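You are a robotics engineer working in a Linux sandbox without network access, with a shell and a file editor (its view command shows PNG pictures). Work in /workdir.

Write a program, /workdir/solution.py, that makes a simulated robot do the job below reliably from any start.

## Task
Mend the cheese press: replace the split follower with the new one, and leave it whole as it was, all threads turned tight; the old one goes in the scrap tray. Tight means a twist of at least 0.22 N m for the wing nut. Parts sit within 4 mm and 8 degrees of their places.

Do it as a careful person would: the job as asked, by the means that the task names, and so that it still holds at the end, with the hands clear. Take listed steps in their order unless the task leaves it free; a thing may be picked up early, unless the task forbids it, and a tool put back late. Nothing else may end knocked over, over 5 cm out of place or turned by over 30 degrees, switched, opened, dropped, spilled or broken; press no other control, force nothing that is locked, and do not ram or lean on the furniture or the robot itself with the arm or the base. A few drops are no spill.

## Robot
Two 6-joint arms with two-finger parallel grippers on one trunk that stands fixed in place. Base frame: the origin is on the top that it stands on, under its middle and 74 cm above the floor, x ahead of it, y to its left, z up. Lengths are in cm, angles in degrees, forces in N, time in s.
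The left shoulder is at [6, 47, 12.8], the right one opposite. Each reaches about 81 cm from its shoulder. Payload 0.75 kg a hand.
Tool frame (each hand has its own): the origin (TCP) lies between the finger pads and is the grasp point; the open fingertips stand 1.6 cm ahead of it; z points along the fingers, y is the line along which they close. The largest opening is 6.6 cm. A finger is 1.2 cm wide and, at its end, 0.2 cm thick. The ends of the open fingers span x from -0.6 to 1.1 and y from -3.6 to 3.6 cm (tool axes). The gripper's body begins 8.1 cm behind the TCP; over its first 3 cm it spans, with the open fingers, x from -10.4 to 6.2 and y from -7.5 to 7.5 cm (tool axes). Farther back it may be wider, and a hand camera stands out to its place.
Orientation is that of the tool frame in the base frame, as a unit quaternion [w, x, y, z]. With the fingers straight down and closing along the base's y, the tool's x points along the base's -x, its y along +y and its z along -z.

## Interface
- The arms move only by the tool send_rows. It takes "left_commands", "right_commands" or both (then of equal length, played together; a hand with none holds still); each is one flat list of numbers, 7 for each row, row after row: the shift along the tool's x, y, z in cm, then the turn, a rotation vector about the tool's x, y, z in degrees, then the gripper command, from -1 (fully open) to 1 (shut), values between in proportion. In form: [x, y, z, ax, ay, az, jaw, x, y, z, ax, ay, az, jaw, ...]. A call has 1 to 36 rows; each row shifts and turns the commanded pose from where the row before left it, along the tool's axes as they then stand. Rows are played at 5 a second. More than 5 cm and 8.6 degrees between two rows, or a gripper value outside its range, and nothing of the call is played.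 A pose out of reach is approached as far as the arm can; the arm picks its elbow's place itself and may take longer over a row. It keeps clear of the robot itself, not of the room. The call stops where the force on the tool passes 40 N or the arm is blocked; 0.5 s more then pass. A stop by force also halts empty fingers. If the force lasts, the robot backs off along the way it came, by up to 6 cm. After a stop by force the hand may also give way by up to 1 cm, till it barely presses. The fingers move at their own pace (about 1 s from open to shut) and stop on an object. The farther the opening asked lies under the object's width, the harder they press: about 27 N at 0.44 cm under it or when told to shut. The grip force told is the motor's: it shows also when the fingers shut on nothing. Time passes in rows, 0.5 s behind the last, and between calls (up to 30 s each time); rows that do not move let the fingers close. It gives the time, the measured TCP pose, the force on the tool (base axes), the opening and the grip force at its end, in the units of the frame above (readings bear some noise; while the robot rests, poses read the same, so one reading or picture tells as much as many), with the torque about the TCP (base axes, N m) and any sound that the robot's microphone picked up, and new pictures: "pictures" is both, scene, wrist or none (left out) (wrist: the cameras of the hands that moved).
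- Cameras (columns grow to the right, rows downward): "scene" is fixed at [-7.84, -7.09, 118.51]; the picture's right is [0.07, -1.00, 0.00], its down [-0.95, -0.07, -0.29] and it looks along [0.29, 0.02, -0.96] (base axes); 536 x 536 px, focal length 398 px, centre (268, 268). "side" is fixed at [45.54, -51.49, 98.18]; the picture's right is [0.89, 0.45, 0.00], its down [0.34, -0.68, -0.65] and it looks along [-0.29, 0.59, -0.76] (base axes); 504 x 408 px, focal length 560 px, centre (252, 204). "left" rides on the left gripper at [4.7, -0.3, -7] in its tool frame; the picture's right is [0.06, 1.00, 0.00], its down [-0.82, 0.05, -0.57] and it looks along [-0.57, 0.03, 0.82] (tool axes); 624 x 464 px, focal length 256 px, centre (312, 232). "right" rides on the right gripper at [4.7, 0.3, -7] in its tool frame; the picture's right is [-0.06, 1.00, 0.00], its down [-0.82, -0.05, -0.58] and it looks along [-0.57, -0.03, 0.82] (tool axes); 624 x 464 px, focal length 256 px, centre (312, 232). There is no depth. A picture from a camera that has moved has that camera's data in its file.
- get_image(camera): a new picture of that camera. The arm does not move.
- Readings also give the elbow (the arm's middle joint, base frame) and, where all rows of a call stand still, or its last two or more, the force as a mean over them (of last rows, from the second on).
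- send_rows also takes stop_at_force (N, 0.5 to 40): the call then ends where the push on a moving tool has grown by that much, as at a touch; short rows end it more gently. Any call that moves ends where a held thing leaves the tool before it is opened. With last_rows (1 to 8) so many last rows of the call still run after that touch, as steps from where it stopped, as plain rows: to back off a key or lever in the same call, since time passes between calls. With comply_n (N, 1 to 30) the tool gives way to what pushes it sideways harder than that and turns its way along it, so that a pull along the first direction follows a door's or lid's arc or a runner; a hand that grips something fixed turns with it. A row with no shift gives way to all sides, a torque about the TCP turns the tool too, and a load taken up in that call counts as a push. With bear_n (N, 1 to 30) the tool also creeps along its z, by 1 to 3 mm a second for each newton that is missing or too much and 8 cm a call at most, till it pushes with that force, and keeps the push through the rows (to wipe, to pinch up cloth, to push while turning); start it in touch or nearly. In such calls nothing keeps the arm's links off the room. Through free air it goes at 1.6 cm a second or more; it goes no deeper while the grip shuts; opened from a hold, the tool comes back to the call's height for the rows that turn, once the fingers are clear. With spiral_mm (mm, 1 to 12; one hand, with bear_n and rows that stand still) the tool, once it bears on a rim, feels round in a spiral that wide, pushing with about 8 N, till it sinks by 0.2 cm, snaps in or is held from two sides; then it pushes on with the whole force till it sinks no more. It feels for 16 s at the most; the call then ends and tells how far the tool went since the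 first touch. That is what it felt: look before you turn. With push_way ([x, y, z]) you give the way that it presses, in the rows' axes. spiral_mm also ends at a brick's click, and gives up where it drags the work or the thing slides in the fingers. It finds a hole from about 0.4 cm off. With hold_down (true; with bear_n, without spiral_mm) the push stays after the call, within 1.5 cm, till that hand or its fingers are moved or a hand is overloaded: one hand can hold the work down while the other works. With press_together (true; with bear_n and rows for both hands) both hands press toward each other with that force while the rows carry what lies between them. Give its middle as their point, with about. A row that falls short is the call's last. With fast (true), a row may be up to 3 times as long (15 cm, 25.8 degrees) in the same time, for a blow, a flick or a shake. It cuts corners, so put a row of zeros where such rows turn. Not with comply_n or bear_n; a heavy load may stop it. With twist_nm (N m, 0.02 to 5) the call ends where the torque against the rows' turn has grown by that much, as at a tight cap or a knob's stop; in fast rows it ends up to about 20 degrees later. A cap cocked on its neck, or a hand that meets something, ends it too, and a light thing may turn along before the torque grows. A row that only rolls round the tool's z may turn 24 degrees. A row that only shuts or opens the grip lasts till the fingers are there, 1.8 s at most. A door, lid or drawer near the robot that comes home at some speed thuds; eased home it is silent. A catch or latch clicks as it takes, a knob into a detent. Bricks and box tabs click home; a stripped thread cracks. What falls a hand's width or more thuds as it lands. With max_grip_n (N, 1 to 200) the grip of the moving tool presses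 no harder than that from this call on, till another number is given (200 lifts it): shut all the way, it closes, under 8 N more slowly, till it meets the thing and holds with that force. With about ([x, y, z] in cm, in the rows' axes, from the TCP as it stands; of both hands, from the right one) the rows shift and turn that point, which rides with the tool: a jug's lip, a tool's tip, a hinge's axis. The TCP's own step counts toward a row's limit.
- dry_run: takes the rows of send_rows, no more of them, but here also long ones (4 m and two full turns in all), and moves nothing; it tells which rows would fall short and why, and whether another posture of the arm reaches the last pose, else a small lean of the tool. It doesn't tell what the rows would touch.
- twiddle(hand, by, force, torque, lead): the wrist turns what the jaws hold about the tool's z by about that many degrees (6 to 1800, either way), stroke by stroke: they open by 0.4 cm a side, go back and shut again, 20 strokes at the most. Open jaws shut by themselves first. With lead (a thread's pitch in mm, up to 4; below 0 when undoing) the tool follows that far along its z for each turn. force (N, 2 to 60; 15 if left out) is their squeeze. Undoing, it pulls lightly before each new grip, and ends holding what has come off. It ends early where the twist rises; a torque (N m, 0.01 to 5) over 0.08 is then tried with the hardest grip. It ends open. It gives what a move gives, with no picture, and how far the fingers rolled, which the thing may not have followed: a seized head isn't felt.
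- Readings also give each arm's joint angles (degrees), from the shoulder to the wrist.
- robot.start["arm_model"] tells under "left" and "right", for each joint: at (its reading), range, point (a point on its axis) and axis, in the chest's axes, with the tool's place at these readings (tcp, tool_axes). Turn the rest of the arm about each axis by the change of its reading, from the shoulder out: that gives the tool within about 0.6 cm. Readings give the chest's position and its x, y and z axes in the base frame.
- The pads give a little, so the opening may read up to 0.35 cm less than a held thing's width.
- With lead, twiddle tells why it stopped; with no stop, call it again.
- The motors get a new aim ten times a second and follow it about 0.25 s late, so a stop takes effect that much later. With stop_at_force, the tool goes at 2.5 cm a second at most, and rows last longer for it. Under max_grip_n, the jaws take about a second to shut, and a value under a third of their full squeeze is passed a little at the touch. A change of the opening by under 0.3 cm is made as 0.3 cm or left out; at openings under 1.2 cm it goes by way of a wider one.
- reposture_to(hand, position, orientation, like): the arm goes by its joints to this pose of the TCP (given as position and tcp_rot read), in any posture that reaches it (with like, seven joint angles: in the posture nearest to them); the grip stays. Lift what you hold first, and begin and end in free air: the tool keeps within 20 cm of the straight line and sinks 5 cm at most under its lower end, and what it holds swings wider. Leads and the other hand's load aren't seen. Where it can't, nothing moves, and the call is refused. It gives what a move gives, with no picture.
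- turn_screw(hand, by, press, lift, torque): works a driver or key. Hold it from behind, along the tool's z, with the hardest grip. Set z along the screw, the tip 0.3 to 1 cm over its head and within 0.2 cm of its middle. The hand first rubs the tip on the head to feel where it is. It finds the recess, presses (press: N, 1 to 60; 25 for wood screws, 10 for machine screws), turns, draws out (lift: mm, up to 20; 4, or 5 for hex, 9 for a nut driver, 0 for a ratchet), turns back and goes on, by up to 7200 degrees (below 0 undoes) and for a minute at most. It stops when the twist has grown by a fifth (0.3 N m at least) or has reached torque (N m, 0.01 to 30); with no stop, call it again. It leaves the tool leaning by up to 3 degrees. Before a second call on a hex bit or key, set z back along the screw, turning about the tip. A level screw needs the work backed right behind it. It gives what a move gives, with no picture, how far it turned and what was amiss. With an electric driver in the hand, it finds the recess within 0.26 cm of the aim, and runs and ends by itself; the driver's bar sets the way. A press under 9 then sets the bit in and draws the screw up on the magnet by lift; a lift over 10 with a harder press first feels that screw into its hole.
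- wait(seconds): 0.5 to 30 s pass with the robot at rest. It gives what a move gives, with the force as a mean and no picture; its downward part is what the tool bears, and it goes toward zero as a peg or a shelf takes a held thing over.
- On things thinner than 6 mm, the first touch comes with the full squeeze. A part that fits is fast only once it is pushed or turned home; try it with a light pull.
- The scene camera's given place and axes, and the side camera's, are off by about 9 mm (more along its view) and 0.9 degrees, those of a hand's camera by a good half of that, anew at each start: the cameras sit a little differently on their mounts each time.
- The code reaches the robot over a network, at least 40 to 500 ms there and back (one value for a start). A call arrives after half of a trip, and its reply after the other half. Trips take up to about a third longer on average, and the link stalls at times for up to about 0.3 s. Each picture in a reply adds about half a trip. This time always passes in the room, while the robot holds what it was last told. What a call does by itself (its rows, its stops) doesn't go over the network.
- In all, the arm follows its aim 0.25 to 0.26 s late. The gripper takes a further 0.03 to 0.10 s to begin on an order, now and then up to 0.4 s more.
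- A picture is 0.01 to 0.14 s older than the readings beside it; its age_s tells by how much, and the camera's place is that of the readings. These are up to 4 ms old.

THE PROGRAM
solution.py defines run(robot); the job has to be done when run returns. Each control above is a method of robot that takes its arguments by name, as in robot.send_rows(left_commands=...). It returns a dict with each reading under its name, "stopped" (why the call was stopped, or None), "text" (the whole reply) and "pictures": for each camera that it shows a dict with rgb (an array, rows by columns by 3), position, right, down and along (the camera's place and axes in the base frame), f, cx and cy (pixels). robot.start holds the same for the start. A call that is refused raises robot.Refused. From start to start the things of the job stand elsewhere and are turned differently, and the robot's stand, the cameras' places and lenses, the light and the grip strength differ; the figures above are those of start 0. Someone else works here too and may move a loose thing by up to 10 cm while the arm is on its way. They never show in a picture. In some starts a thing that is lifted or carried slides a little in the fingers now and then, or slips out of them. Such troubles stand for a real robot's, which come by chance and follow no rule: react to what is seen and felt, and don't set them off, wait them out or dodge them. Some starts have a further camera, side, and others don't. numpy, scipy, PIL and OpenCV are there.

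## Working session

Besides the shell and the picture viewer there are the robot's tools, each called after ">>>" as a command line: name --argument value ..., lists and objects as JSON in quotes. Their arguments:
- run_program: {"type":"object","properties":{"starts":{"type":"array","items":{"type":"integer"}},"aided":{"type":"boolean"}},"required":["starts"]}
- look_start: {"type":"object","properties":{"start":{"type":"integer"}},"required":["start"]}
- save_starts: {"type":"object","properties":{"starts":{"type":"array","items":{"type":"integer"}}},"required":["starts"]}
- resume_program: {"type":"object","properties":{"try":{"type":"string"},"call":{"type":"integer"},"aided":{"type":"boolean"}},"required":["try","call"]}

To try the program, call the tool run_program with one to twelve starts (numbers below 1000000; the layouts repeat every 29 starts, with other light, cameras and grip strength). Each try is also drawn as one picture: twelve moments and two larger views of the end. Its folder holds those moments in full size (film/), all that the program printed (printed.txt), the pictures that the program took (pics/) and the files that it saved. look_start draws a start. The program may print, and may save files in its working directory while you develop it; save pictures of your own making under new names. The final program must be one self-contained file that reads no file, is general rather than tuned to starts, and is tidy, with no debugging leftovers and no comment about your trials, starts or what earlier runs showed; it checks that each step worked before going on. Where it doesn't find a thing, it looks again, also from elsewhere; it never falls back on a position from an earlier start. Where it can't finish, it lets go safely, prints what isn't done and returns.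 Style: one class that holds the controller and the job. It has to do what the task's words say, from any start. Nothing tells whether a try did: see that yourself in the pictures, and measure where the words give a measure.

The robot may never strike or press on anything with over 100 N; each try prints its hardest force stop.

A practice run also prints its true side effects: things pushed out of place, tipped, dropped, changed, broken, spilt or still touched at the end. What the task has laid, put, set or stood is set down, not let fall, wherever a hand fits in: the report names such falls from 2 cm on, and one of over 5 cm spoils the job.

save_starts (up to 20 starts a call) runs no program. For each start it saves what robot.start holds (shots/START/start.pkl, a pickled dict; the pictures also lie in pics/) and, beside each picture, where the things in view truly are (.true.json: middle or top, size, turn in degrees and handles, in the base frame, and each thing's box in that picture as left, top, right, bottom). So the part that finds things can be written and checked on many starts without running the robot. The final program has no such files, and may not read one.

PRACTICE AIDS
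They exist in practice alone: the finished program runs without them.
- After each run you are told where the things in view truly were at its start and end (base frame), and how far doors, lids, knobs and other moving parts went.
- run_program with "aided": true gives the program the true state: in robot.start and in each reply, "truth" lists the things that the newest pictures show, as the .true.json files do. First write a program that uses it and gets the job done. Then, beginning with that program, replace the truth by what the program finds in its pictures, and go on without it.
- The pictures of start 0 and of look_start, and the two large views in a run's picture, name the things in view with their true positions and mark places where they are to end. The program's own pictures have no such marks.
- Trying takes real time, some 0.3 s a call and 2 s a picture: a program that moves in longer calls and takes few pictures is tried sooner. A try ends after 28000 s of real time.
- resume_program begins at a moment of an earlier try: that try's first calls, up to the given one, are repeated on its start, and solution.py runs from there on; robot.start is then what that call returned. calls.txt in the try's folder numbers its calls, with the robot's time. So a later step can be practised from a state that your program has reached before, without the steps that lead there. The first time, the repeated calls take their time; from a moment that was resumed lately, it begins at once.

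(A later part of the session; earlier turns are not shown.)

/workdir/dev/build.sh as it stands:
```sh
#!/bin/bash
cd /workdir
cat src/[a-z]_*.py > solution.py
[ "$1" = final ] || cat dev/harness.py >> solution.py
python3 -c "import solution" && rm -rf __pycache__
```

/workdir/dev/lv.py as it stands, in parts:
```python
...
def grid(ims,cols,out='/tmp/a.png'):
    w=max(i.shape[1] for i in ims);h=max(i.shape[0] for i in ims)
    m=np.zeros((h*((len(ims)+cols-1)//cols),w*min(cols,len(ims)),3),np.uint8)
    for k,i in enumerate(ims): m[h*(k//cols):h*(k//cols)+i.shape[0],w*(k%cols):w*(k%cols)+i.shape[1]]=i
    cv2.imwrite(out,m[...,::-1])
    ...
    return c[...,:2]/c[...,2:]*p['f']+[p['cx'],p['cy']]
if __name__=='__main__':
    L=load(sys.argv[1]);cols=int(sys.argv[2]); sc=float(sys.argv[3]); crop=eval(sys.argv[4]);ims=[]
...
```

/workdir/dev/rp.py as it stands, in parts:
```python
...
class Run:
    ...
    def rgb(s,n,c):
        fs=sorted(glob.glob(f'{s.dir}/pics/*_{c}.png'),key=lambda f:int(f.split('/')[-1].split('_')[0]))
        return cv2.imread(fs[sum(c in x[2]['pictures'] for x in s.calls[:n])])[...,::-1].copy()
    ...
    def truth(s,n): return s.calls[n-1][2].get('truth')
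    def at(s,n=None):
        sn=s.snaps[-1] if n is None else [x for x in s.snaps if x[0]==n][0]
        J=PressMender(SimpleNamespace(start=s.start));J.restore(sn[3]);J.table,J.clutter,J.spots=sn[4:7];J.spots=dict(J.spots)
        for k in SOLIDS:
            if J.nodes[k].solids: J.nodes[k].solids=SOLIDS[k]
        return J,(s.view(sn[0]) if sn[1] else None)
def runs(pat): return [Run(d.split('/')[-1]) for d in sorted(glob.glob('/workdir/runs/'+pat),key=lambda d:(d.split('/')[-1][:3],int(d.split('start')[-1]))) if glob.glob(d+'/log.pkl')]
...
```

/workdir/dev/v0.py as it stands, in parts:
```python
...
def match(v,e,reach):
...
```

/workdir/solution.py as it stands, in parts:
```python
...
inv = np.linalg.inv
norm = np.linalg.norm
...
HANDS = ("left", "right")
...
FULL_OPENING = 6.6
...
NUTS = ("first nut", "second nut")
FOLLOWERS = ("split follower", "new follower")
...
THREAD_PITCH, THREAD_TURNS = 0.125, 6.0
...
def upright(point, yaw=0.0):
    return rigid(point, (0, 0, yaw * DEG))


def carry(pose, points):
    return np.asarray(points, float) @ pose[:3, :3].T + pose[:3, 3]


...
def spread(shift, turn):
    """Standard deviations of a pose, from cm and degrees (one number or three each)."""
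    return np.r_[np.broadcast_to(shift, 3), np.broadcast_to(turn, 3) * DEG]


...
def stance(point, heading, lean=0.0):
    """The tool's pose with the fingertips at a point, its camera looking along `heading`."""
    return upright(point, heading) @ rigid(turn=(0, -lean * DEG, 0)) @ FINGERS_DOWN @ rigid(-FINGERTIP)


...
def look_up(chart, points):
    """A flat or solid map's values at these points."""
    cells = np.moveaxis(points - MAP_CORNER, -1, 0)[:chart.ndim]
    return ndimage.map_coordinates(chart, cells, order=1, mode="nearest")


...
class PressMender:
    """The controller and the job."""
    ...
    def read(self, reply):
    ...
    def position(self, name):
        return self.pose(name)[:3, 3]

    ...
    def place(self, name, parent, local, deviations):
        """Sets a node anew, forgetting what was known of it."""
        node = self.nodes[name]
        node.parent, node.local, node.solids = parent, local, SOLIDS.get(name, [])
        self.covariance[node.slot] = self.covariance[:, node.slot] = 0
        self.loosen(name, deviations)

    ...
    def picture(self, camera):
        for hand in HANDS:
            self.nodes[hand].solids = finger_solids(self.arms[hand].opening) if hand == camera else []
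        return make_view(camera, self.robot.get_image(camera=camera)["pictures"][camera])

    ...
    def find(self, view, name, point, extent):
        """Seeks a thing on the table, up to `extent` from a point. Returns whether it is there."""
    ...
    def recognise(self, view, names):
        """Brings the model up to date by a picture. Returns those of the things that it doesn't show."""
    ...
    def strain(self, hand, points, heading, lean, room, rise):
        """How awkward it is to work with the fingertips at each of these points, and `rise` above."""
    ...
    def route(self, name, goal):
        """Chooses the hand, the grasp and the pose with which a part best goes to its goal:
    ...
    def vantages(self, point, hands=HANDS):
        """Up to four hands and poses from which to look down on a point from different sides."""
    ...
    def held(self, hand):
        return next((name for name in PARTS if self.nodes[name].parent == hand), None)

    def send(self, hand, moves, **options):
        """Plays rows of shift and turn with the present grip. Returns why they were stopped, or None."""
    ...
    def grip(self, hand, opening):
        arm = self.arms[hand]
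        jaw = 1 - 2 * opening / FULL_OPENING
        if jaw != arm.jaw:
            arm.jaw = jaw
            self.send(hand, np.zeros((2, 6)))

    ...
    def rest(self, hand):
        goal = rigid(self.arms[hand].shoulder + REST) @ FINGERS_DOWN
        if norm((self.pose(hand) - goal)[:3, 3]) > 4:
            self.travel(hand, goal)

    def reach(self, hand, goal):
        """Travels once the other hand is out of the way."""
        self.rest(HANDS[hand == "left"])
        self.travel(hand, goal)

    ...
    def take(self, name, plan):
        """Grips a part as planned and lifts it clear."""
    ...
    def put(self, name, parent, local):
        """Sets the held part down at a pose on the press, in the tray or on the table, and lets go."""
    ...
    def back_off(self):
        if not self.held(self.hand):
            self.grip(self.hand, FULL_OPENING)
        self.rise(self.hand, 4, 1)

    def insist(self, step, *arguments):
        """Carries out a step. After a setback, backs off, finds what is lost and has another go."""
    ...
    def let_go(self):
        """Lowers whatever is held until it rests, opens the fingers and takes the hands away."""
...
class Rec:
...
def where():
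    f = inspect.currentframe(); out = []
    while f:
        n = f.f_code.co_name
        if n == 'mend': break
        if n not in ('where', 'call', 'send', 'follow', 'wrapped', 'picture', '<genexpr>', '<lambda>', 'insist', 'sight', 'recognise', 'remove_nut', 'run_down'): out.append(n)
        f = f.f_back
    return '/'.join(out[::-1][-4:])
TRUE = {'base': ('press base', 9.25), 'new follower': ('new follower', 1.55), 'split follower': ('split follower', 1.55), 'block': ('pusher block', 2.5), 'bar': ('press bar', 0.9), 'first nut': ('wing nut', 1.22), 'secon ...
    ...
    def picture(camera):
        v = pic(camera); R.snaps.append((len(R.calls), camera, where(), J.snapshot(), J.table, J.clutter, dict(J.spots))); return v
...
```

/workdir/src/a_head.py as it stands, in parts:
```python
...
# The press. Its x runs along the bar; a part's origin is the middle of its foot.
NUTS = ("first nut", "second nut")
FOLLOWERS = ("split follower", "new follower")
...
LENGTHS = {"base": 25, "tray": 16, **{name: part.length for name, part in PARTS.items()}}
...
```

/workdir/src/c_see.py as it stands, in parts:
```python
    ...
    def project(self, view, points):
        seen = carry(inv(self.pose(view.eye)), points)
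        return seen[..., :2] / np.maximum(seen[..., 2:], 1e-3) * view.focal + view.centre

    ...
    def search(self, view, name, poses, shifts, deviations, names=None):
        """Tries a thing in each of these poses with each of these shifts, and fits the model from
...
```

```bash
cd /workdir/dev; cat > x4.py <<'E'

# ======================= drop experiment
def inject(J, rng, lo=0, hi=18):
    """Makes the next travel with a load lose it at a random row."""
    R = J.robot; send = J.send; J.armed = False
    def dropping(hand, moves, **o):
        name = J.held(hand)
        if not (J.armed and name and where().endswith('travel/dropping')): return send(hand, moves, **o)
        J.armed = False; k = int(min(rng.integers(lo, hi), len(moves) - 1)); J.hand = hand
        rows = [[*m, 1] for m in moves[:k]] + [[*m, 1 - 2 * (J.arms[hand].opening + 1.0) / FULL_OPENING] for m in [*moves[k:k + 2], np.zeros(6), np.zeros(6), np.zeros(6)]] + [[0] * 6 + [1]] * 2
        J.read(R.send_rows(**{hand + '_commands': np.ravel(rows).tolist()})); J.arms[hand].lag = np.zeros(6)
        J.dropped = J.position(name)
        try: send(hand, np.zeros((5, 6)))
        finally:
            t = truly(J, name, J.dropped); b = truly(J, 'base', 0)
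            print('DROP', len(R.calls), name, 'row', k, 'from', J.dropped, 'to', t and (t['centre'], 'tilt', t['tilt'], t['foot_top_z'], 'press', carry(inv(upright(b['centre'], b['yaw'])), t['centre'])[:2].round(1).tolist()))
    J.send = dropping
def truly(J, name, near):
    ts = [t for t in J.robot.truth if t['name'] == TRUE[name][0]]
    if name in NUTS and len(ts) > 1:
        other = J.position(NUTS[name == NUTS[0]]); return max(ts, key=lambda t: norm(t['centre'] - other))
    return ts[0] if ts else None
E
cat > x5.py <<'E'
def mend(J):
    R = J.robot; rng = np.random.default_rng(int(abs(R.start['pictures']['scene']['position'][0]) * 1000)); inject(J, rng)
    J.insist(J.survey); J.picture('scene'); off = (J.position('base') - truly(J, 'base', 0)['centre']) * (1, 1, 0)
    for name in (*NUTS, 'bar', 'block', *FOLLOWERS):
        try:
            if name in NUTS: J.insist(J.turn_nut, name, 1, THREAD_TURNS + 0.4)
            for phase in range(3):
                goal = 'tray' if name == 'split follower' else 'table' if J.nodes[name].parent == 'base' else 'press'
                plan = J.route(name, goal) or J.route(name, 'relay')
                if not plan: print('NOPLAN', name); break
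                J.take(name, plan); J.armed = True
                try: J.put(name, plan.parent, plan.local)
                except Setback: pass
                J.back_off(); J.rest(J.hand); J.picture('scene'); t = truly(J, name, 0); J.lost.clear()
                print('LIES', len(R.calls), name, t)
                if not t or t['centre'][2] < 0: J.nodes[name].solids = []; break
                p = np.array(t['centre']) + off
                J.place(name, None, upright((*p[:2], t['foot_top_z'][0]), t['yaw']), spread((.5, .5, .01), (.02, .02, 3)))
                good = t['tilt'] < 3 and t['foot_top_z'][0] < 0.2
                if not good: J.nodes[name].solids = []
                for hand, pose in J.vantages(p)[:1 if good else 3]:
                    J.grip(hand, FULL_OPENING); J.reach(hand, pose); v = J.picture(hand); J.recognise(v, [hand])
                if not good:
                    room = J.room(None); tips = np.r_[p[:2], t['foot_top_z'][1] + 5]
                    c, hand, h = min((J.strain(hand, tips[None], h, 0, room, 0)[0], hand, h) for hand in HANDS for h in range(0, 360, 15))
                    if c < 30 and look_up(room, tips[None])[0] > 4.5: J.grip(hand, FULL_OPENING); J.reach(hand, stance(tips, h)); J.picture(hand)
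                    print('PICS', len(R.calls)); break
                if not J.find(v, name, p, 4): break
        except (Setback, Unfinished) as e:
            J.let_go()
PressMender.mend = mend
E
./build.sh; cat x4.py x5.py >> ../solution.py; cd ..; python3 -c "import solution"; rm -rf __pycache__
```

```text
(no output)
```

>>> run_program --starts '[29,34,35,36,37,40,43,44,45,49,53,57]' --aided true

```text
start 29: the program ran to its end; ended at 517 s after 267 calls; force stops 2, the hardest at 50 N; side effects: none; picture: runs/017_start29/film.png
truly, at the start (base frame, cm): press base middle [10.6, 21.1, 9.3], turned 28.0 degrees; whey pan middle [10.6, 21.1, 3.8], turned 28.0 degrees; cheese mould middle [10.6, 21.1, 7.4], turned 28.0 degrees; new follower middle [25.0, -5.3, 1.6], turned -116.0 degrees; pusher block middle [10.6, 21.1, 12.7], turned 28.0 degrees; press bar middle [10.6, 21.1, 16.1], turned 28.0 degrees; wing nut middle [1.8, 16.3, 18.2], turned 28.0 degrees; wing nut middle [19.4, 25.8, 18.2], turned 28.0 degrees; split follower middle [10.6, 21.1, 10.5], turned 28.0 degrees; scrap top [4.0, -18.0, 0.4], turned 90.0 degrees
truly, at the end (base frame, cm): press base middle [10.5, 21.2, 9.3], turned 28.0 degrees; whey pan middle [10.5, 21.1, 3.8], turned 28.0 degrees; cheese mould middle [10.6, 21.1, 7.4], turned 28.0 degrees; new follower middle [22.6, -0.5, 1.6], turned -116.0 degrees; pusher block middle [10.6, 21.1, 12.7], turned 29.0 degrees; press bar middle [10.5, 21.1, 16.1], turned 28.0 degrees; wing nut middle [14.6, 9.1, 0.9], turned -120.0 degrees; wing nut middle [10.5, 2.9, 1.2], turned 116.0 degrees; split follower middle [10.6, 21.1, 10.5], turned 28.0 degrees; scrap top [4.0, -18.0, 0.4], turned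 90.0 degrees

start 34: the program ran to its end; ended at 643 s after 306 calls; force stops 0; side effects: none; picture: runs/017_start34/film.png
truly, at the start (base frame, cm): press base middle [18.2, -12.9, 9.3], turned -108.0 degrees; whey pan middle [18.2, -12.9, 3.8], turned -108.0 degrees; cheese mould middle [18.2, -12.9, 7.4], turned -108.0 degrees; new follower middle [2.8, 29.4, 1.6], turned 27.0 degrees; pusher block middle [18.2, -12.9, 12.7], turned -108.0 degrees; press bar middle [18.2, -12.9, 16.1], turned -108.0 degrees; wing nut middle [21.4, -3.4, 18.2], turned -108.0 degrees; wing nut middle [15.1, -22.4, 18.2], turned -108.0 degrees; split follower middle [18.2, -12.9, 10.5], turned -108.0 degrees; scrap top [21.0, 23.0, 0.4], turned -90.0 degrees; scrap tray middle [21.0, 23.0, 1.3], turned -90.0 degrees; leaflet middle [48.9, 12.5, 13.3], turned -82.0 degrees
truly, at the end (base frame, cm): press base middle [18.2, -12.9, 9.3], turned -108.0 degrees; whey pan middle [18.2, -12.8, 3.8], turned -108.0 degrees; cheese mould middle [18.3, -12.9, 7.4], turned -108.0 degrees; new follower middle [-0.7, 24.6, 1.6], turned 30.0 degrees; pusher block middle [8.9, -20.9, 5.5], turned 126.0 degrees; press bar middle [32.2, -23.5, 1.6], turned -113.0 degrees; wing nut middle [6.5, -18.4, 0.9], turned 66.0 degrees; wing nut middle [38.6, -27.5, 0.8], turned 10.0 degrees; split follower middle [17.5, -9.3, 12.9], turned -110.0 degrees; scrap top [21.0, 23.0, 0.4], turned -90.0 degrees; scrap tray middle [21.0, 23.0, 1.3], turned -90.0 degrees

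start 35: the program ran to its end; ended at 756 s after 359 calls; force stops 0; side effects: none; picture: runs/017_start35/film.png
truly, at the start (base frame, cm): press base middle [17.7, 16.9, 9.3], turned 68.0 degrees; whey pan middle [17.7, 16.9, 3.8], turned 68.0 degrees; cheese mould middle [17.7, 16.9, 7.4], turned 68.0 degrees; new follower middle [29.3, -27.5, 1.6], turned 134.0 degrees; pusher block middle [17.7, 16.9, 12.7], turned 68.0 degrees; press bar middle [17.7, 16.9, 16.1], turned 68.0 degrees; wing nut middle [13.9, 7.6, 18.2], turned 68.0 degrees; wing nut middle [21.5, 26.2, 18.2], turned 68.0 degrees; split follower middle [17.7, 16.9, 10.5], turned 68.0 degrees; scrap top [9.0, -23.0, 0.4], turned 90.0 degrees
truly, at the end (base frame, cm): press base middle [17.7, 16.9, 9.3], turned 68.0 degrees; whey pan middle [17.7, 16.9, 3.8], turned 68.0 degrees; cheese mould middle [17.7, 16.9, 7.4], turned 68.0 degrees; new follower middle [27.2, -0.6, 1.6], turned 119.0 degrees; pusher block middle [17.8, 16.6, 12.7], turned 66.0 degrees; press bar middle [23.0, 41.5, 0.9], turned 102.0 degrees; wing nut middle [5.3, 19.0, 0.8], turned -134.0 degrees; wing nut middle [25.1, 6.9, 0.9], turned 134.0 degrees; split follower middle [17.8, 16.7, 10.5], turned 67.0 degrees; scrap top [9.0, -23.0, 0.4], turned 90.0 degrees; scrap tray middle [9.0, -23.0, 1.3], turned 90.0 degrees; leaflet middle [-17.3, -8.7, 13.3], turned 85.0 degrees

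start 36: the program ran to its end; ended at 658 s after 351 calls; force stops 0; side effects: cp bar was dropped, not set down; cp follower was dropped, not set down; picture: runs/017_start36/film.png
truly, at the start (base frame, cm): press base middle [12.0, 20.8, 9.3], turned 48.0 degrees; whey pan middle [12.0, 20.8, 3.8], turned 48.0 degrees; cheese mould middle [12.0, 20.8, 7.4], turned 48.0 degrees; new follower middle [23.5, -6.5, 1.6], turned 6.0 degrees; pusher block middle [12.0, 20.8, 12.7], turned 48.0 degrees; press bar middle [12.0, 20.8, 16.1], turned 48.0 degrees; wing nut middle [5.3, 13.4, 18.2], turned 48.0 degrees; wing nut middle [18.7, 28.2, 18.2], turned 48.0 degrees; split follower middle [12.0, 20.8, 10.5], turned 48.0 degrees; scrap top [4.0, -18.0, 0.4], turned 90.0 degrees
truly, at the end (base frame, cm): press base middle [12.0, 20.9, 9.3], turned 48.0 degrees; whey pan middle [12.0, 20.9, 3.8], turned 48.0 degrees; cheese mould middle [12.0, 20.9, 7.4], turned 48.0 degrees; new follower middle [18.6, 8.3, 1.6], turned 5.0 degrees; pusher block middle [12.1, 21.0, 12.7], turned 48.0 degrees; press bar middle [0.9, 26.1, 1.6], turned 47.0 degrees; wing nut middle [-2.7, 13.5, 0.9], turned -90.0 degrees; wing nut middle [22.4, 32.0, 1.2], turned -168.0 degrees; split follower middle [12.0, 21.1, 10.5], turned 48.0 degrees; scrap top [4.0, -18.0, 0.4], turned 90.0 degrees; scrap tray middle [4.0, -18.0, 1.3], turned 90.0 degrees

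start 37: the program ran to its end; ended at 653 s after 307 calls; force stops 0; side effects: cp block was dropped, not set down; cp bar was dropped, not set down; cp follower was dropped, not set down; picture: runs/017_start37/film.png
truly, at the start (base frame, cm): press base middle [9.8, 20.5, 9.3], turned 26.0 degrees; whey pan middle [9.8, 20.5, 3.8], turned 26.0 degrees; cheese mould middle [9.8, 20.5, 7.4], turned 26.0 degrees; new follower middle [20.4, -2.0, 1.6], turned 10.0 degrees; pusher block middle [9.8, 20.5, 12.7], turned 26.0 degrees; press bar middle [9.8, 20.5, 16.1], turned 26.0 degrees; wing nut middle [0.7, 16.2, 18.2], turned 26.0 degrees; wing nut middle [18.8, 24.8, 18.2], turned 26.0 degrees; split follower middle [9.8, 20.5, 10.5], turned 26.0 degrees; scrap top [4.0, -18.0, 0.4], turned 90.0 degrees
truly, at the end (base frame, cm):

start 40: the program ran to its end; ended at 496 s after 264 calls; force stops 0; side effects: cp nut1 on the floor; picture: runs/017_start40/film.png
truly, at the start (base frame, cm): press base middle [12.2, 21.6, 9.3], turned 125.0 degrees; whey pan middle [12.2, 21.6, 3.8], turned 125.0 degrees; cheese mould middle [12.2, 21.6, 7.4], turned 125.0 degrees; new follower middle [14.4, -2.1, 1.6], turned 178.0 degrees; pusher block middle [12.2, 21.6, 12.7], turned 125.0 degrees; press bar middle [12.2, 21.6, 16.1], turned 125.0 degrees; wing nut middle [17.9, 13.4, 18.2], turned 125.0 degrees; wing nut middle [6.5, 29.8, 18.2], turned 125.0 degrees; split follower middle [12.2, 21.6, 10.5], turned 125.0 degrees; scrap top [4.0, -18.0, 0.4], turned 90.0 degrees
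truly, at the end (base frame, cm): press base middle [12.9, 22.2, 9.3], turned 129.0 degrees; whey pan middle [12.9, 22.2, 3.8], turned 130.0 degrees; cheese mould middle [12.8, 22.1, 7.4], turned 129.0 degrees; new follower middle [6.6, 9.3, 1.8], turned -152.0 degrees; pusher block middle [12.7, 22.2, 12.7], turned 129.0 degrees; press bar middle [12.9, 22.3, 16.1], turned 129.0 degrees; wing nut middle [21.5, 19.0, 4.2], turned -88.0 degrees; wing nut middle [201.4, 63.6, -73.1], turned -32.0 degrees; split follower middle [12.7, 22.1, 10.5], turned 129.0 degrees; scrap top [4.0, -18.0, 0.4], turned 90.0 degrees; leaflet middle [-19.3, 5.4, 13.3], turned 81.0 degrees; scrap tray middle [4.0, -18.0, 1.3], turned 90.0 degrees

start 43: the program ran to its end; ended at 754 s after 367 calls; force stops 0; side effects: cp block was dropped, not set down; cp bar was dropped, not set down; cp follower was dropped, not set down; picture: runs/017_start43/film.png
truly, at the start (base frame, cm): press base middle [17.6, -7.7, 9.3], turned -96.0 degrees; whey pan middle [17.6, -7.7, 3.8], turned -96.0 degrees; cheese mould middle [17.6, -7.7, 7.4], turned -96.0 degrees; new follower middle [4.0, 25.2, 1.6], turned 31.0 degrees; pusher block middle [17.6, -7.7, 12.7], turned -96.0 degrees; press bar middle [17.6, -7.7, 16.1], turned -96.0 degrees; wing nut middle [18.5, 2.2, 18.2], turned -96.0 degrees; wing nut middle [16.6, -17.7, 18.2], turned -96.0 degrees; split follower middle [17.6, -7.7, 10.5], turned -96.0 degrees; scrap top [21.0, 23.0, 0.4], turned -90.0 degrees; leaflet middle [44.6, -2.9, 13.3], turned -84.0 degrees; scrap tray middle [21.0, 23.0, 1.3], turned -90.0 degrees
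truly, at the end (base frame, cm): press base middle [17.6, -7.7, 9.3], turned -95.0 degrees; whey pan middle [17.6, -7.7, 3.8], turned -95.0 degrees; cheese mould middle [17.6, -7.6, 7.4], turned -95.0 degrees; new follower middle [6.0, 17.5, 1.6], turned 44.0 degrees; pusher block middle [58.7, -52.5, 2.4], turned 6.0 degrees; press bar middle [21.4, -29.7, 0.9], turned -152.0 degrees; wing nut middle [25.5, 24.8, 1.3], turned 18.0 degrees; wing nut middle [5.5, -18.9, 0.9], turned 114.0 degrees; split follower middle [17.7, -7.8, 10.5], turned -96.0 degrees; scrap top [21.0, 23.0, 0.4], turned -90.0 degrees; scrap tray middle [21.0, 23.0, 1.3], turned -90.0 degrees

start 44: the program ran to its end; ended at 568 s after 290 calls; force stops 0; side effects: none; picture: runs/017_start44/film.png
truly, at the start (base frame, cm): press base middle [11.2, 22.1, 9.3], turned 158.0 degrees; whey pan middle [11.2, 22.1, 3.8], turned 158.0 degrees; cheese mould middle [11.2, 22.1, 7.4], turned 158.0 degrees; new follower middle [25.2, -22.9, 1.6], turned -75.0 degrees; pusher block middle [11.2, 22.1, 12.7], turned 158.0 degrees; press bar middle [11.2, 22.1, 16.1], turned 158.0 degrees; wing nut middle [20.5, 18.4, 18.2], turned 158.0 degrees; wing nut middle [2.0, 25.9, 18.2], turned 158.0 degrees; split follower middle [11.2, 22.1, 10.5], turned 158.0 degrees; scrap top [4.0, -18.0, 0.4], turned 90.0 degrees
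truly, at the end (base frame, cm): press base middle [11.3, 22.2, 9.3], turned 158.0 degrees; whey pan middle [11.3, 22.2, 3.8], turned 158.0 degrees; cheese mould middle [11.3, 22.2, 7.4], turned 158.0 degrees; new follower middle [17.4, 2.8, 2.4], turned -21.0 degrees; pusher block middle [11.3, 22.2, 12.7], turned 158.0 degrees; press bar middle [11.3, 22.2, 16.1], turned 158.0 degrees; wing nut middle [21.7, 32.7, 1.2], turned 82.0 degrees; wing nut middle [13.0, 5.8, 0.9], turned 169.0 degrees; split follower middle [11.3, 22.2, 10.5], turned 158.0 degrees; scrap top [4.0, -18.0, 0.4], turned 90.0 degrees; scrap tray middle [4.0, -18.0, 1.3], turned 90.0 degrees; leaflet middle [-21.1, 1.2, 13.3], turned 77.0 degrees

start 45: the program ran to its end; ended at 741 s after 354 calls; force stops 0; side effects: cp bar on the floor; picture: runs/017_start45/film.png
truly, at the start (base frame, cm): press base middle [16.1, 21.6, 9.3], turned 80.0 degrees; whey pan middle [16.1, 21.6, 3.8], turned 80.0 degrees; cheese mould middle [16.1, 21.6, 7.4], turned 80.0 degrees; new follower middle [29.3, -25.3, 1.6], turned 151.0 degrees; pusher block middle [16.1, 21.6, 12.7], turned 80.0 degrees; press bar middle [16.1, 21.6, 16.1], turned 80.0 degrees; wing nut middle [14.4, 11.8, 18.2], turned 80.0 degrees; wing nut middle [17.8, 31.5, 18.2], turned 80.0 degrees; split follower middle [16.1, 21.6, 10.5], turned 80.0 degrees; scrap top [9.0, -23.0, 0.4], turned 90.0 degrees
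truly, at the end (base frame, cm): press base middle [16.1, 21.6, 9.3], turned 80.0 degrees; whey pan middle [16.1, 21.6, 3.8], turned 80.0 degrees; cheese mould middle [16.1, 21.6, 7.4], turned 80.0 degrees; new follower middle [28.6, -8.6, 1.6], turned 165.0 degrees; pusher block middle [-25.1, 27.7, 2.5], turned 93.0 degrees; press bar middle [56.8, 1.9, -72.4], turned -77.0 degrees; wing nut middle [9.5, 13.5, 4.2], turned -149.0 degrees; wing nut middle [26.9, 36.7, 0.8], turned 163.0 degrees; split follower middle [15.9, 21.6, 10.5], turned 80.0 degrees; scrap top [9.0, -23.0, 0.4], turned 90.0 degrees; scrap tray middle [9.0, -23.0, 1.3], turned 90.0 degrees

start 49: the program ran to its end; ended at 686 s after 354 calls; force stops 0; side effects: cp nut1 on the floor; cp bar was dropped, not set down; cp follower was dropped, not set down; picture: runs/017_start49/film.png
truly, at the start (base frame, cm): press base middle [15.8, 20.2, 9.3], turned 108.0 degrees; whey pan middle [15.8, 20.2, 3.8], turned 108.0 degrees; cheese mould middle [15.8, 20.2, 7.4], turned 108.0 degrees; new follower middle [20.1, -14.4, 1.6], turned -85.0 degrees; pusher block middle [15.8, 20.2, 12.7], turned 108.0 degrees; press bar middle [15.8, 20.2, 16.1], turned 108.0 degrees; wing nut middle [18.9, 10.7, 18.2], turned 108.0 degrees; wing nut middle [12.6, 29.7, 18.2], turned 108.0 degrees; split follower middle [15.8, 20.2, 10.5], turned 108.0 degrees; scrap top [4.0, -18.0, 0.4], turned 90.0 degrees
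truly, at the end (base frame, cm): press base middle [15.8, 20.2, 9.3], turned 109.0 degrees; whey pan middle [15.8, 20.2, 3.8], turned 109.0 degrees; cheese mould middle [15.8, 20.2, 7.4], turned 109.0 degrees; new follower middle [15.8, 3.6, 3.3], turned -88.0 degrees; pusher block middle [15.9, 20.1, 12.7], turned 107.0 degrees; press bar middle [0.6, 21.2, 0.9], turned 99.0 degrees; wing nut middle [28.7, 24.6, 0.9], turned -149.0 degrees; wing nut middle [18.4, 27.3, -72.8], turned -113.0 degrees; split follower middle [15.8, 20.0, 10.5], turned 108.0 degrees; scrap top [4.0, -18.0, 0.4], turned 90.0 degrees; scrap tray middle [4.0, -18.0, 1.3], turned 90.0 degrees; leaflet middle [-19.1, -9.1, 13.3], turned 92.0 degrees

start 53: the program ran to its end; ended at 609 s after 305 calls; force stops 1, the hardest at 51 N; side effects: cp bar on the floor; cp nut0 on the floor; picture: runs/017_start53/film.png
truly, at the start (base frame, cm): press base middle [14.8, 24.0, 9.3], turned 92.0 degrees; whey pan middle [14.8, 24.0, 3.8], turned 92.0 degrees; cheese mould middle [14.8, 24.0, 7.4], turned 92.0 degrees; new follower middle [24.7, -6.5, 1.6], turned -131.0 degrees; pusher block middle [14.8, 24.0, 12.7], turned 92.0 degrees; press bar middle [14.8, 24.0, 16.1], turned 92.0 degrees; wing nut middle [15.1, 14.0, 18.2], turned 92.0 degrees; wing nut middle [14.4, 34.0, 18.2], turned 92.0 degrees; split follower middle [14.8, 24.0, 10.5], turned 92.0 degrees; scrap top [4.0, -18.0, 0.4], turned 90.0 degrees
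truly, at the end (base frame, cm): press base middle [29.6, 35.9, 9.3], turned 105.0 degrees; whey pan middle [29.8, 35.9, 3.8], turned 105.0 degrees; cheese mould middle [30.2, 35.9, 7.4], turned 104.0 degrees; new follower middle [20.6, 5.4, 1.6], turned -135.0 degrees; pusher block middle [30.5, 35.8, 12.7], turned 103.0 degrees; press bar middle [67.0, 74.6, -73.1], turned -74.0 degrees; wing nut middle [81.4, 20.4, -73.1], turned -17.0 degrees; wing nut middle [18.5, 64.2, 0.8], turned 125.0 degrees; split follower middle [30.3, 35.8, 10.5], turned 103.0 degrees; scrap top [4.0, -18.0, 0.4], turned 90.0 degrees; leaflet middle [-18.4, 9.1, 13.3], turned 96.0 degrees; scrap tray middle [4.0, -18.0, 1.3], turned 90.0 degrees

start 57: the program ran to its end; ended at 638 s after 327 calls; force stops 0; side effects: cp split was dropped, not set down; picture: runs/017_start57/film.png
truly, at the start (base frame, cm): press base middle [18.1, 16.3, 9.3], turned 75.0 degrees; whey pan middle [18.1, 16.3, 3.8], turned 75.0 degrees; cheese mould middle [18.1, 16.3, 7.4], turned 75.0 degrees; new follower middle [29.9, -14.4, 1.6], turned 17.0 degrees; pusher block middle [18.1, 16.3, 12.7], turned 75.0 degrees; press bar middle [18.1, 16.3, 16.1], turned 75.0 degrees; wing nut middle [15.6, 6.6, 18.2], turned 75.0 degrees; wing nut middle [20.7, 25.9, 18.2], turned 75.0 degrees; split follower middle [18.1, 16.3, 10.5], turned 75.0 degrees; scrap top [9.0, -23.0, 0.4], turned 90.0 degrees
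truly, at the end (base frame, cm): press base middle [18.1, 16.3, 9.3], turned 75.0 degrees; whey pan middle [18.1, 16.3, 3.8], turned 75.0 degrees; cheese mould middle [18.1, 16.3, 7.4], turned 75.0 degrees; new follower middle [13.8, 9.1, 8.1], turned 40.0 degrees; pusher block middle [-3.3, 8.2, 2.4], turned -147.0 degrees; press bar middle [20.9, 39.7, 2.5], turned 76.0 degrees; wing nut middle [-19.7, 30.0, 0.8], turned -102.0 degrees; wing nut middle [26.3, 5.8, 0.9], turned 60.0 degrees; split follower middle [17.9, 16.3, 10.5], turned 76.0 degrees; scrap top [9.0, -23.0, 0.4], turned 90.0 degrees; leaflet middle [-16.2, 1.3, 13.3], turned 90.0 degrees; scrap tray middle [9.0, -23.0, 1.3], turned 90.0 degrees
```

```bash
cd /workdir/runs; for f in 017_*; do grep -h '^DROP' $f/printed.txt | sed "s/^DROP/${f#017_start}/"; done | sed 's/first nut/nut/;s/second nut/nut/;s/ follower//' | tr -d "',()" | tr -s ' ' | sort -k3,3 -k5,5n; grep -h -E '!!!!|NOPLAN' 017_*/printed.txt | grep -v slipped | cut -c1-100
```

```text
29 210 bar row 0 from [10.66 21.26 22.92] to [10.5 21.2 16.1] tilt 0 [15.2 17.0] press [0.0 0.0]
40 204 bar row 0 from [11.9 21.29 22.82] to [12.2 21.6 16.1] tilt 0 [15.2 17.0] press [0.0 0.0]
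45 233 bar row 0 from [32.07 12.29 6.48] to [31.9 12.8 0.9] tilt 0 [0.0 1.8] press [-5.9 -17.1]
49 223 bar row 0 from [-3.12 23.29 6.68] to [-2.9 23.2 0.9] tilt 0 [0.0 1.8] press [8.9 16.7]
44 221 bar row 1 from [13.74 23.38 22.6 ] to [11.3 22.1 16.1] tilt 0 [15.2 17.0] press [-0.0 0.1]
36 226 bar row 2 from [-7.14 22.15 11.36] to [-6.6 22.3 0.9] tilt 0 [0.0 1.8] press [-11.4 14.8]
43 256 bar row 4 from [ 21.06 -29.68 16.13] to [21.4 -29.7 0.9] tilt 0 [0.0 1.8] press [21.6 5.7]
34 236 bar row 9 from [ 31.97 -24.04 20.52] to [32.2 -23.5 1.6] tilt 90 [0.0 3.2] press [5.8 16.6]
35 251 bar row 9 from [28.43 39.04 23.17] to [23.0 41.5 0.9] tilt 180 [0.0 1.8] press [24.8 4.3]
36 209 bar row 9 from [-8.82 20.04 22.54] to [-6.9 22.1 0.9] tilt 0 [0.0 1.8] press [-11.8 14.8]
49 241 bar row 11 from [ 4.7 20.21 23.17] to [0.6 21.2 0.9] tilt 0 [0.0 1.8] press [5.9 14.0]
37 203 bar row 14 from [26.79 40.88 20.22] to [28.8 40.2 1.6] tilt 90 [0.0 3.2] press [25.6 9.8]
53 227 bar row 14 from [28.86 35.05 15.01] to [28.9 35.5 16.1] tilt 2 [15.2 17.1] press [-0.1 0.9]
45 250 bar row 15 from [15.81 19.23 23.37] to [56.8 1.9 -72.4] tilt 90 [-74.0 -70.8] press [-12.3 -43.5]
49 206 bar row 15 from [-2.86 23.06 8.38] to [-2.9 22.9 0.9] tilt 0 [0.0 1.8] press [8.6 16.8]
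57 208 bar row 15 from [27.81 43.99 22.57] to [20.9 39.7 2.5] tilt 7 [0.0 5.0] press [23.3 3.4]
35 234 bar row 16 from [27.83 44.16 20.14] to [28.1 42.7 0.9] tilt 0 [0.0 1.8] press [27.8 0.0]
36 247 bar row 16 from [ 9.52 22.43 21.7 ] to [7.7 22.1 12.3] tilt 0 [11.4 13.2] press [-2.0 4.0]
43 221 bar row 17 from [ 21.47 -29.07 22.8 ] to [21.4 -27.7 0.9] tilt 0 [0.0 1.8] press [19.6 5.5]
43 238 bar row 17 from [15.81 -9.07 23.02] to [21.6 -29.6 0.9] tilt 0 [0.0 1.8] press [21.5 5.9]
45 216 bar row 17 from [32.09 12.18 3.28] to [32.0 12.7 0.9] tilt 0 [0.0 1.8] press [-6.0 -17.2]
35 275 block row 1 from [17.82 17.36 20.21] to [17.8 16.7 12.7] tilt 0 [10.2 15.2] press [-0.1 -0.2]
45 265 block row 5 from [ 5.09 24.21 16.12] to [-25.1 27.7 2.5] tilt 180 [0.0 5.0] press [-1.1 41.6]
57 231 block row 7 from [ 6.59 14.49 16.26] to [-3.3 8.2 2.4] tilt 90 [-0.8 5.6] press [-13.4 18.6]
37 226 block row 12 from [ 9.67 8.15 16.14] to [12.9 1.0 2.5] tilt 180 [0.0 5.0] press [-5.3 -19.0]
34 260 block row 15 from [ 16.94 -33.06 12.95] to [8.9 -20.9 5.5] tilt 180 [3.0 8.0] press [10.5 -6.4]
43 276 block row 15 from [ 26.38 -34.49 19.2 ] to [58.7 -52.5 2.4] tilt 90 [-0.8 5.7] press [41.0 44.8]
49 260 block row 15 from [20.06 23.75 16.32] to [15.7 20.2 12.7] tilt 0 [10.2 15.2] press [0.0 0.1]
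36 326 new row 0 from [23.07 -6.37 6.29] to [23.4 -6.0 1.6] tilt 0 [0.0 3.1] press [-12.4 -26.5]
49 320 new row 0 from [16.47 -1.21 6.4 ] to [16.8 -0.9 1.6] tilt 0 [0.0 3.1] press [-20.3 5.9]
53 262 new row 0 from [24.4 -6.33 6.06] to [24.5 -6.4 1.6] tilt 0 [0.0 3.1] press [-39.5 15.9]
45 330 new row 1 from [ 29.52 -22.34 6.38] to [29.4 -23.9 1.6] tilt 0 [0.0 3.1] press [-42.5 -21.0]
53 281 new row 1 from [23.98 -6.17 8.45] to [24.4 -6.1 1.6] tilt 0 [0.0 3.1] press [-39.2 15.9]
29 254 new row 2 from [25.01 -3.36 9.11] to [24.9 -5.7 1.6] tilt 0 [0.0 3.1] press [0.1 -30.5]
36 302 new row 2 from [23.15 -6.53 9.71] to [23.4 -6.3 1.6] tilt 0 [0.0 3.1] press [-12.6 -26.7]
35 309 new row 3 from [ 31.13 -21.3 6.13] to [30.3 -26.2 1.6] tilt 0 [0.0 3.1] press [-35.2 -27.8]
45 313 new row 3 from [ 29.79 -19.73 6.41] to [29.5 -23.9 1.6] tilt 0 [0.0 3.1] press [-42.5 -21.1]
57 278 new row 4 from [29.69 -9.34 6.34] to [29.8 -12.2 1.6] tilt 0 [0.0 3.1] press [-24.5 -18.7]
35 353 new row 5 from [26.49 2.12 13.92] to [27.2 -0.6 1.6] tilt 0 [0.0 3.1] press [-12.7 -15.4]
43 361 new row 5 from [ 5.32 17.85 19.41] to [6.0 17.5 1.6] tilt 0 [0.0 3.1] press [-24.1 -13.8]
44 260 new row 9 from [ 22.82 -13. 3.41] to [23.3 -13.2 1.6] tilt 0 [0.0 3.1] press [-24.4 28.3]
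37 278 new row 10 from [13.85 10.41 16.33] to [17.7 7.2 1.6] tilt 0 [0.0 3.1] press [1.6 -15.4]
49 299 new row 10 from [16.11 2.47 19.7 ] to [16.5 -1.3 1.6] tilt 0 [0.0 3.1] press [-20.6 6.3]
49 342 new row 11 from [16.29 10.67 22.31] to [15.8 3.6 3.3] tilt 23 [-0.5 7.2] press [-15.7 5.4]
36 345 new row 12 from [16.64 9.01 22.27] to [18.6 8.3 1.6] tilt 0 [0.0 3.1] press [-4.9 -13.3]
44 278 new row 12 from [17.47 7.07 19.31] to [17.4 2.8 2.4] tilt 11 [-0.2 5.0] press [-12.9 15.7]
45 348 new row 12 from [28.79 -9. 3.47] to [28.6 -8.6 1.6] tilt 0 [0.0 3.1] press [-27.6 -17.6]
53 299 new row 12 from [19.27 9.76 22.28] to [20.6 5.4 1.6] tilt 0 [0.0 3.1] press [-27.1 16.6]
57 296 new row 12 from [27.98 -4.03 3.55] to [27.5 -3.7 1.6] tilt 0 [0.0 3.1] press [-16.9 -14.3]
35 330 new row 13 from [29.14 -3.12 2.89] to [28.8 -4.0 1.6] tilt 0 [0.0 3.1] press [-15.2 -18.1]
37 295 new row 13 from [10.17 14.88 19.2 ] to [17.6 7.3 3.2] tilt 0 [1.6 4.8] press [1.6 -15.3]
43 325 new row 14 from [ 5.82 19.77 33.72] to [4.5 21.5 1.6] tilt 0 [0.0 3.1] press [-27.9 -15.6]
43 344 new row 14 from [ 7.12 15.55 33.5 ] to [5.7 17.4 1.6] tilt 0 [0.0 3.1] press [-24.0 -14.0]
40 252 new row 16 from [ 8.75 21.63 22.48] to [6.6 9.3 1.8] tilt 155 [-2.2 5.8] press [-6.1 13.0]
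57 317 new row 16 from [15.03 15.65 20.18] to [13.8 9.1 8.1] tilt 79 [2.2 14.0] press [-8.1 2.3]
36 185 nut row 0 from [ 5. 13.41 22.94] to [5.3 13.5 19.0] tilt 0 [17.7 20.2] press [-10.0 0.0]
53 96 nut row 0 from [14.17 33.92 23.76] to [14.4 34.0 19.0] tilt 0 [17.7 20.2] press [10.0 -0.0]
44 197 nut row 2 from [22.07 13.71 22.5 ] to [20.6 18.5 19.0] tilt 0 [17.7 20.2] press [-10.0 -0.1]
36 96 nut row 4 from [23.95 34.26 22.96] to [22.4 32.0 1.2] tilt 0 [0.0 2.5] press [15.3 -0.2]
40 187 nut row 4 from [20.66 21.31 23.03] to [201.4 63.6 -73.1] tilt 90 [-74.6 -71.6] press [-74.1 -179.1]
45 194 nut row 4 from [ 6.17 14.98 22.91] to [9.5 13.5 4.2] tilt 0 [3.0 5.5] press [-9.1 5.1]
35 210 nut row 5 from [ 6.78 17.06 22.9 ] to [5.3 19.0 0.8] tilt 119 [-0.6 2.2] press [-2.7 12.3]
35 116 nut row 6 from [32.1 9.5 20.88] to [25.1 6.9 0.9] tilt 90 [-0.6 2.4] press [-6.5 -10.5]
45 99 nut row 6 from [26.97 38.98 22.95] to [26.9 36.7 0.8] tilt 119 [-0.6 2.2] press [16.7 -8.0]
43 101 nut row 8 from [15.18 18.83 23.44] to [25.5 24.8 1.3] tilt 90 [-0.2 2.8] press [-33.1 5.0]
34 120 nut row 9 from [ 3.85 -14.53 23.02] to [6.5 -18.4 0.9] tilt 90 [-0.6 2.4] press [8.9 -9.5]
37 97 nut row 9 from [21. 37.14 15.4 ] to [21.3 37.6 1.2] tilt 0 [0.0 2.5] press [17.8 10.3]
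53 211 nut row 10 from [22.37 13.45 23.23] to [81.4 20.4 -73.1] tilt 90 [-74.6 -71.6] press [-5.9 -66.5]
29 97 nut row 12 from [24.18 9.97 10.51] to [10.5 2.9 1.2] tilt 0 [0.0 2.5] press [-8.6 -16.0]
40 101 nut row 12 from [21.05 22.7 28.58] to [201.4 63.6 -73.1] tilt 90 [-74.6 -71.6] press [-74.1 -179.1]
44 104 nut row 12 from [18.27 9.71 22.61] to [14.4 5.6 0.9] tilt 90 [-0.6 2.4] press [-9.2 14.2]
49 101 nut row 12 from [25.96 35.92 22.58] to [18.4 27.3 -72.8] tilt 0 [-74.0 -71.5] press [5.9 -4.8]
57 93 nut row 12 from [32.03 7.97 17.75] to [26.3 5.8 0.9] tilt 90 [-0.6 2.4] press [-8.0 -10.6]
34 102 nut row 13 from [ -0.14 -20.24 23.07] to [1.5 -17.8 1.2] tilt 0 [0.0 2.5] press [9.9 -14.5]
34 211 nut row 13 from [ 40.18 -26. 22.83] to [38.6 -27.5 0.8] tilt 119 [-0.6 2.2] press [7.6 23.9]
57 184 nut row 13 from [ 5. 29.29 28.9 ] to [-19.7 30.0 0.8] tilt 119 [-0.6 2.2] press [3.4 40.1]
29 186 nut row 14 from [28.88 15.02 20.44] to [14.6 9.1 0.9] tilt 90 [-0.6 2.4] press [-2.1 -12.6]
37 178 nut row 14 from [27.86 20.02 20.29] to [24.7 9.8 0.9] tilt 90 [-0.6 2.4] press [9.1 -16.0]
49 188 nut row 14 from [27.27 36.91 22.89] to [18.4 27.3 -72.8] tilt 0 [-74.0 -71.5] press [5.9 -4.8]
35 99 nut row 15 from [31.96 9.81 13.11] to [31.9 9.4 1.2] tilt 0 [0.0 2.5] press [-1.7 -15.9]
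53 191 nut row 15 from [29.01 15.05 3.33] to [29.2 15.0 1.2] tilt 0 [0.0 2.5] press [-9.5 -14.2]
43 197 nut row 17 from [ 3.29 -20.94 5.72] to [5.5 -18.9 0.9] tilt 90 [-0.6 2.4] press [12.2 -11.1]
37 253 split row 0 from [ 9.24 20.57 16.04] to [9.9 20.5 10.5] tilt 0 [9.0 12.1] press [0.2 -0.1]
45 289 split row 1 from [16.01 21.27 20.14] to [15.9 21.6 10.5] tilt 0 [9.0 12.1] press [-0.0 0.2]
43 300 split row 2 from [16.32 -3.39 19.6 ] to [17.7 -7.8 10.5] tilt 0 [9.0 12.1] press [0.1 0.1]
34 287 split row 3 from [16.97 -6.03 20.98] to [17.5 -9.3 12.9] tilt 0 [11.4 14.5] press [-3.2 -1.8]
57 253 split row 12 from [16.87 13.75 30.56] to [17.9 16.3 10.5] tilt 0 [9.0 12.1] press [-0.1 0.2]
NOPLAN first nut
!!!! Setback 224 the block isn't seen where it should be
!!!! Setback 232 the left hand met something
!!!! Setback 264 the new follower isn't seen where it should be
!!!! Setback 303 the new follower isn't seen where it should be
!!!! Setback 294 the fingers missed the split follower
NOPLAN first nut
!!!! Setback 273 the block doesn't come off
!!!! Setback 283 the fingers missed the split follower
NOPLAN first nut
!!!! Setback 218 the block isn't seen where it should be
!!!! Setback 235 the fingers missed the split follower
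!!!! Setback 235 the block isn't seen where it should be
!!!! Setback 242 the split follower isn't seen where it should be
!!!! Setback 279 the fingers missed the split follower
!!!! Setback 228 the bar isn't seen where it should be
!!!! Setback 242 the block isn't seen where it should be
!!!! Setback 247 the split follower isn't seen where it should be
```

```bash
cd /workdir/dev; export OMP_NUM_THREADS=1; cat lv.py; cat > dr.py <<'E'
"""the drop data set"""
from rp import *
import re
def cases(pat='017*'):
    out=[]
    for R in runs(pat):
        L=open(R.dir+'/printed.txt').read().split('\n')
        for i,l in enumerate(L):
            if l.startswith('DROP'): frm=np.array(re.search(r'from \[(.*?)\]',l).group(1).split(),float)
            m=re.match(r'LIES (\d+) (.*?) (\{.*)',l)
            if not m: continue
            n,name,t=int(m.group(1)),m.group(2),eval(m.group(3))
            if t['centre'][2]<0: continue
            ns=[n]
            for s in R.snaps:
                if s[0]>n:
                    if s[2] or s[1] in('scene',None): break
                    ns.append(s[0])
            out.append(SimpleNamespace(R=R,name=name,t=t,ns=ns,frm=frm,good=t['tilt']<3 and t['foot_top_z'][0]<.2,id=R.name[9:]+':%d'%n))
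    return out
def offset(c,J,n):
    b=[t for t in c.R.truth(c.ns[0]) if t['name']=='press base'][0];return (J.position('base')-b['centre'])*(1,1,0)
if __name__=='__main__':
    ims=[]
    for c in cases():
        if c.good or not any(k in c.name for k in sys.argv[2:]) or (c.t['tilt']==0 and c.t['foot_top_z'][0] in(15.2,10.2,9.0,17.7)): continue
        for n in (c.ns+[c.ns[-1]]*5)[:5]:
            J,v=c.R.at(n);p=c.t['centre']+offset(c,J,n);px=J.project(v,p).clip(20,v.size-20);r=max(LENGTHS[c.name]*.6,4)*v.focal/norm(p-J.position(v.eye))
            im=cv2.getRectSubPix(c.R.rgb(n,v.eye.split()[0]),(int(2*r),)*2,tuple(map(float,px)));im=cv2.resize(im,(130,130),interpolation=cv2.INTER_CUBIC)
            cv2.putText(im,'%s:%d t%d'%(c.R.name[9:],n,c.t['tilt']),(2,10),0,.35,(0,255,0));ims.append(im)
    grid(ims,int(sys.argv[1]))
E
python3 dr.py 10 nut block
```

```text
import sys,glob,pickle,numpy as np,cv2
def load(run):
    d=sorted(glob.glob('/workdir/runs/'+run+'*'))[0]
    return pickle.load(open(d+'/log.pkl','rb'))
def grid(ims,cols,out='/tmp/a.png'):
    w=max(i.shape[1] for i in ims);h=max(i.shape[0] for i in ims)
    m=np.zeros((h*((len(ims)+cols-1)//cols),w*min(cols,len(ims)),3),np.uint8)
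    for k,i in enumerate(ims): m[h*(k//cols):h*(k//cols)+i.shape[0],w*(k%cols):w*(k%cols)+i.shape[1]]=i
    cv2.imwrite(out,m[...,::-1])
def zoom(im,sc=1,crop=None,txt=None):
    if crop: im=im[crop[1]:crop[3],crop[0]:crop[2]]
    im=cv2.resize(np.ascontiguousarray(im),None,fx=sc,fy=sc,interpolation=cv2.INTER_CUBIC if sc>=1 else cv2.INTER_AREA)
    if txt: cv2.putText(im,txt,(3,12),0,0.45,(0,255,0),1)
    return im
def proj(p,X):
    R=np.array([p['right'],p['down'],p['along']]);c=(np.asarray(X,float)-p['position'])@R.T
    return c[...,:2]/c[...,2:]*p['f']+[p['cx'],p['cy']]
if __name__=='__main__':
    L=load(sys.argv[1]);cols=int(sys.argv[2]); sc=float(sys.argv[3]); crop=eval(sys.argv[4]);ims=[]
    for a in sys.argv[5:]:
        i,*c=a.split(':');P=L[int(i)][1]['pictures']
        c=c[0] if c else [k for k in P if k in('left','right')][0]
        ims.append(zoom(P[c]['rgb'],sc,crop,a+' '+L[int(i)][0]))
    grid(ims,cols)
```

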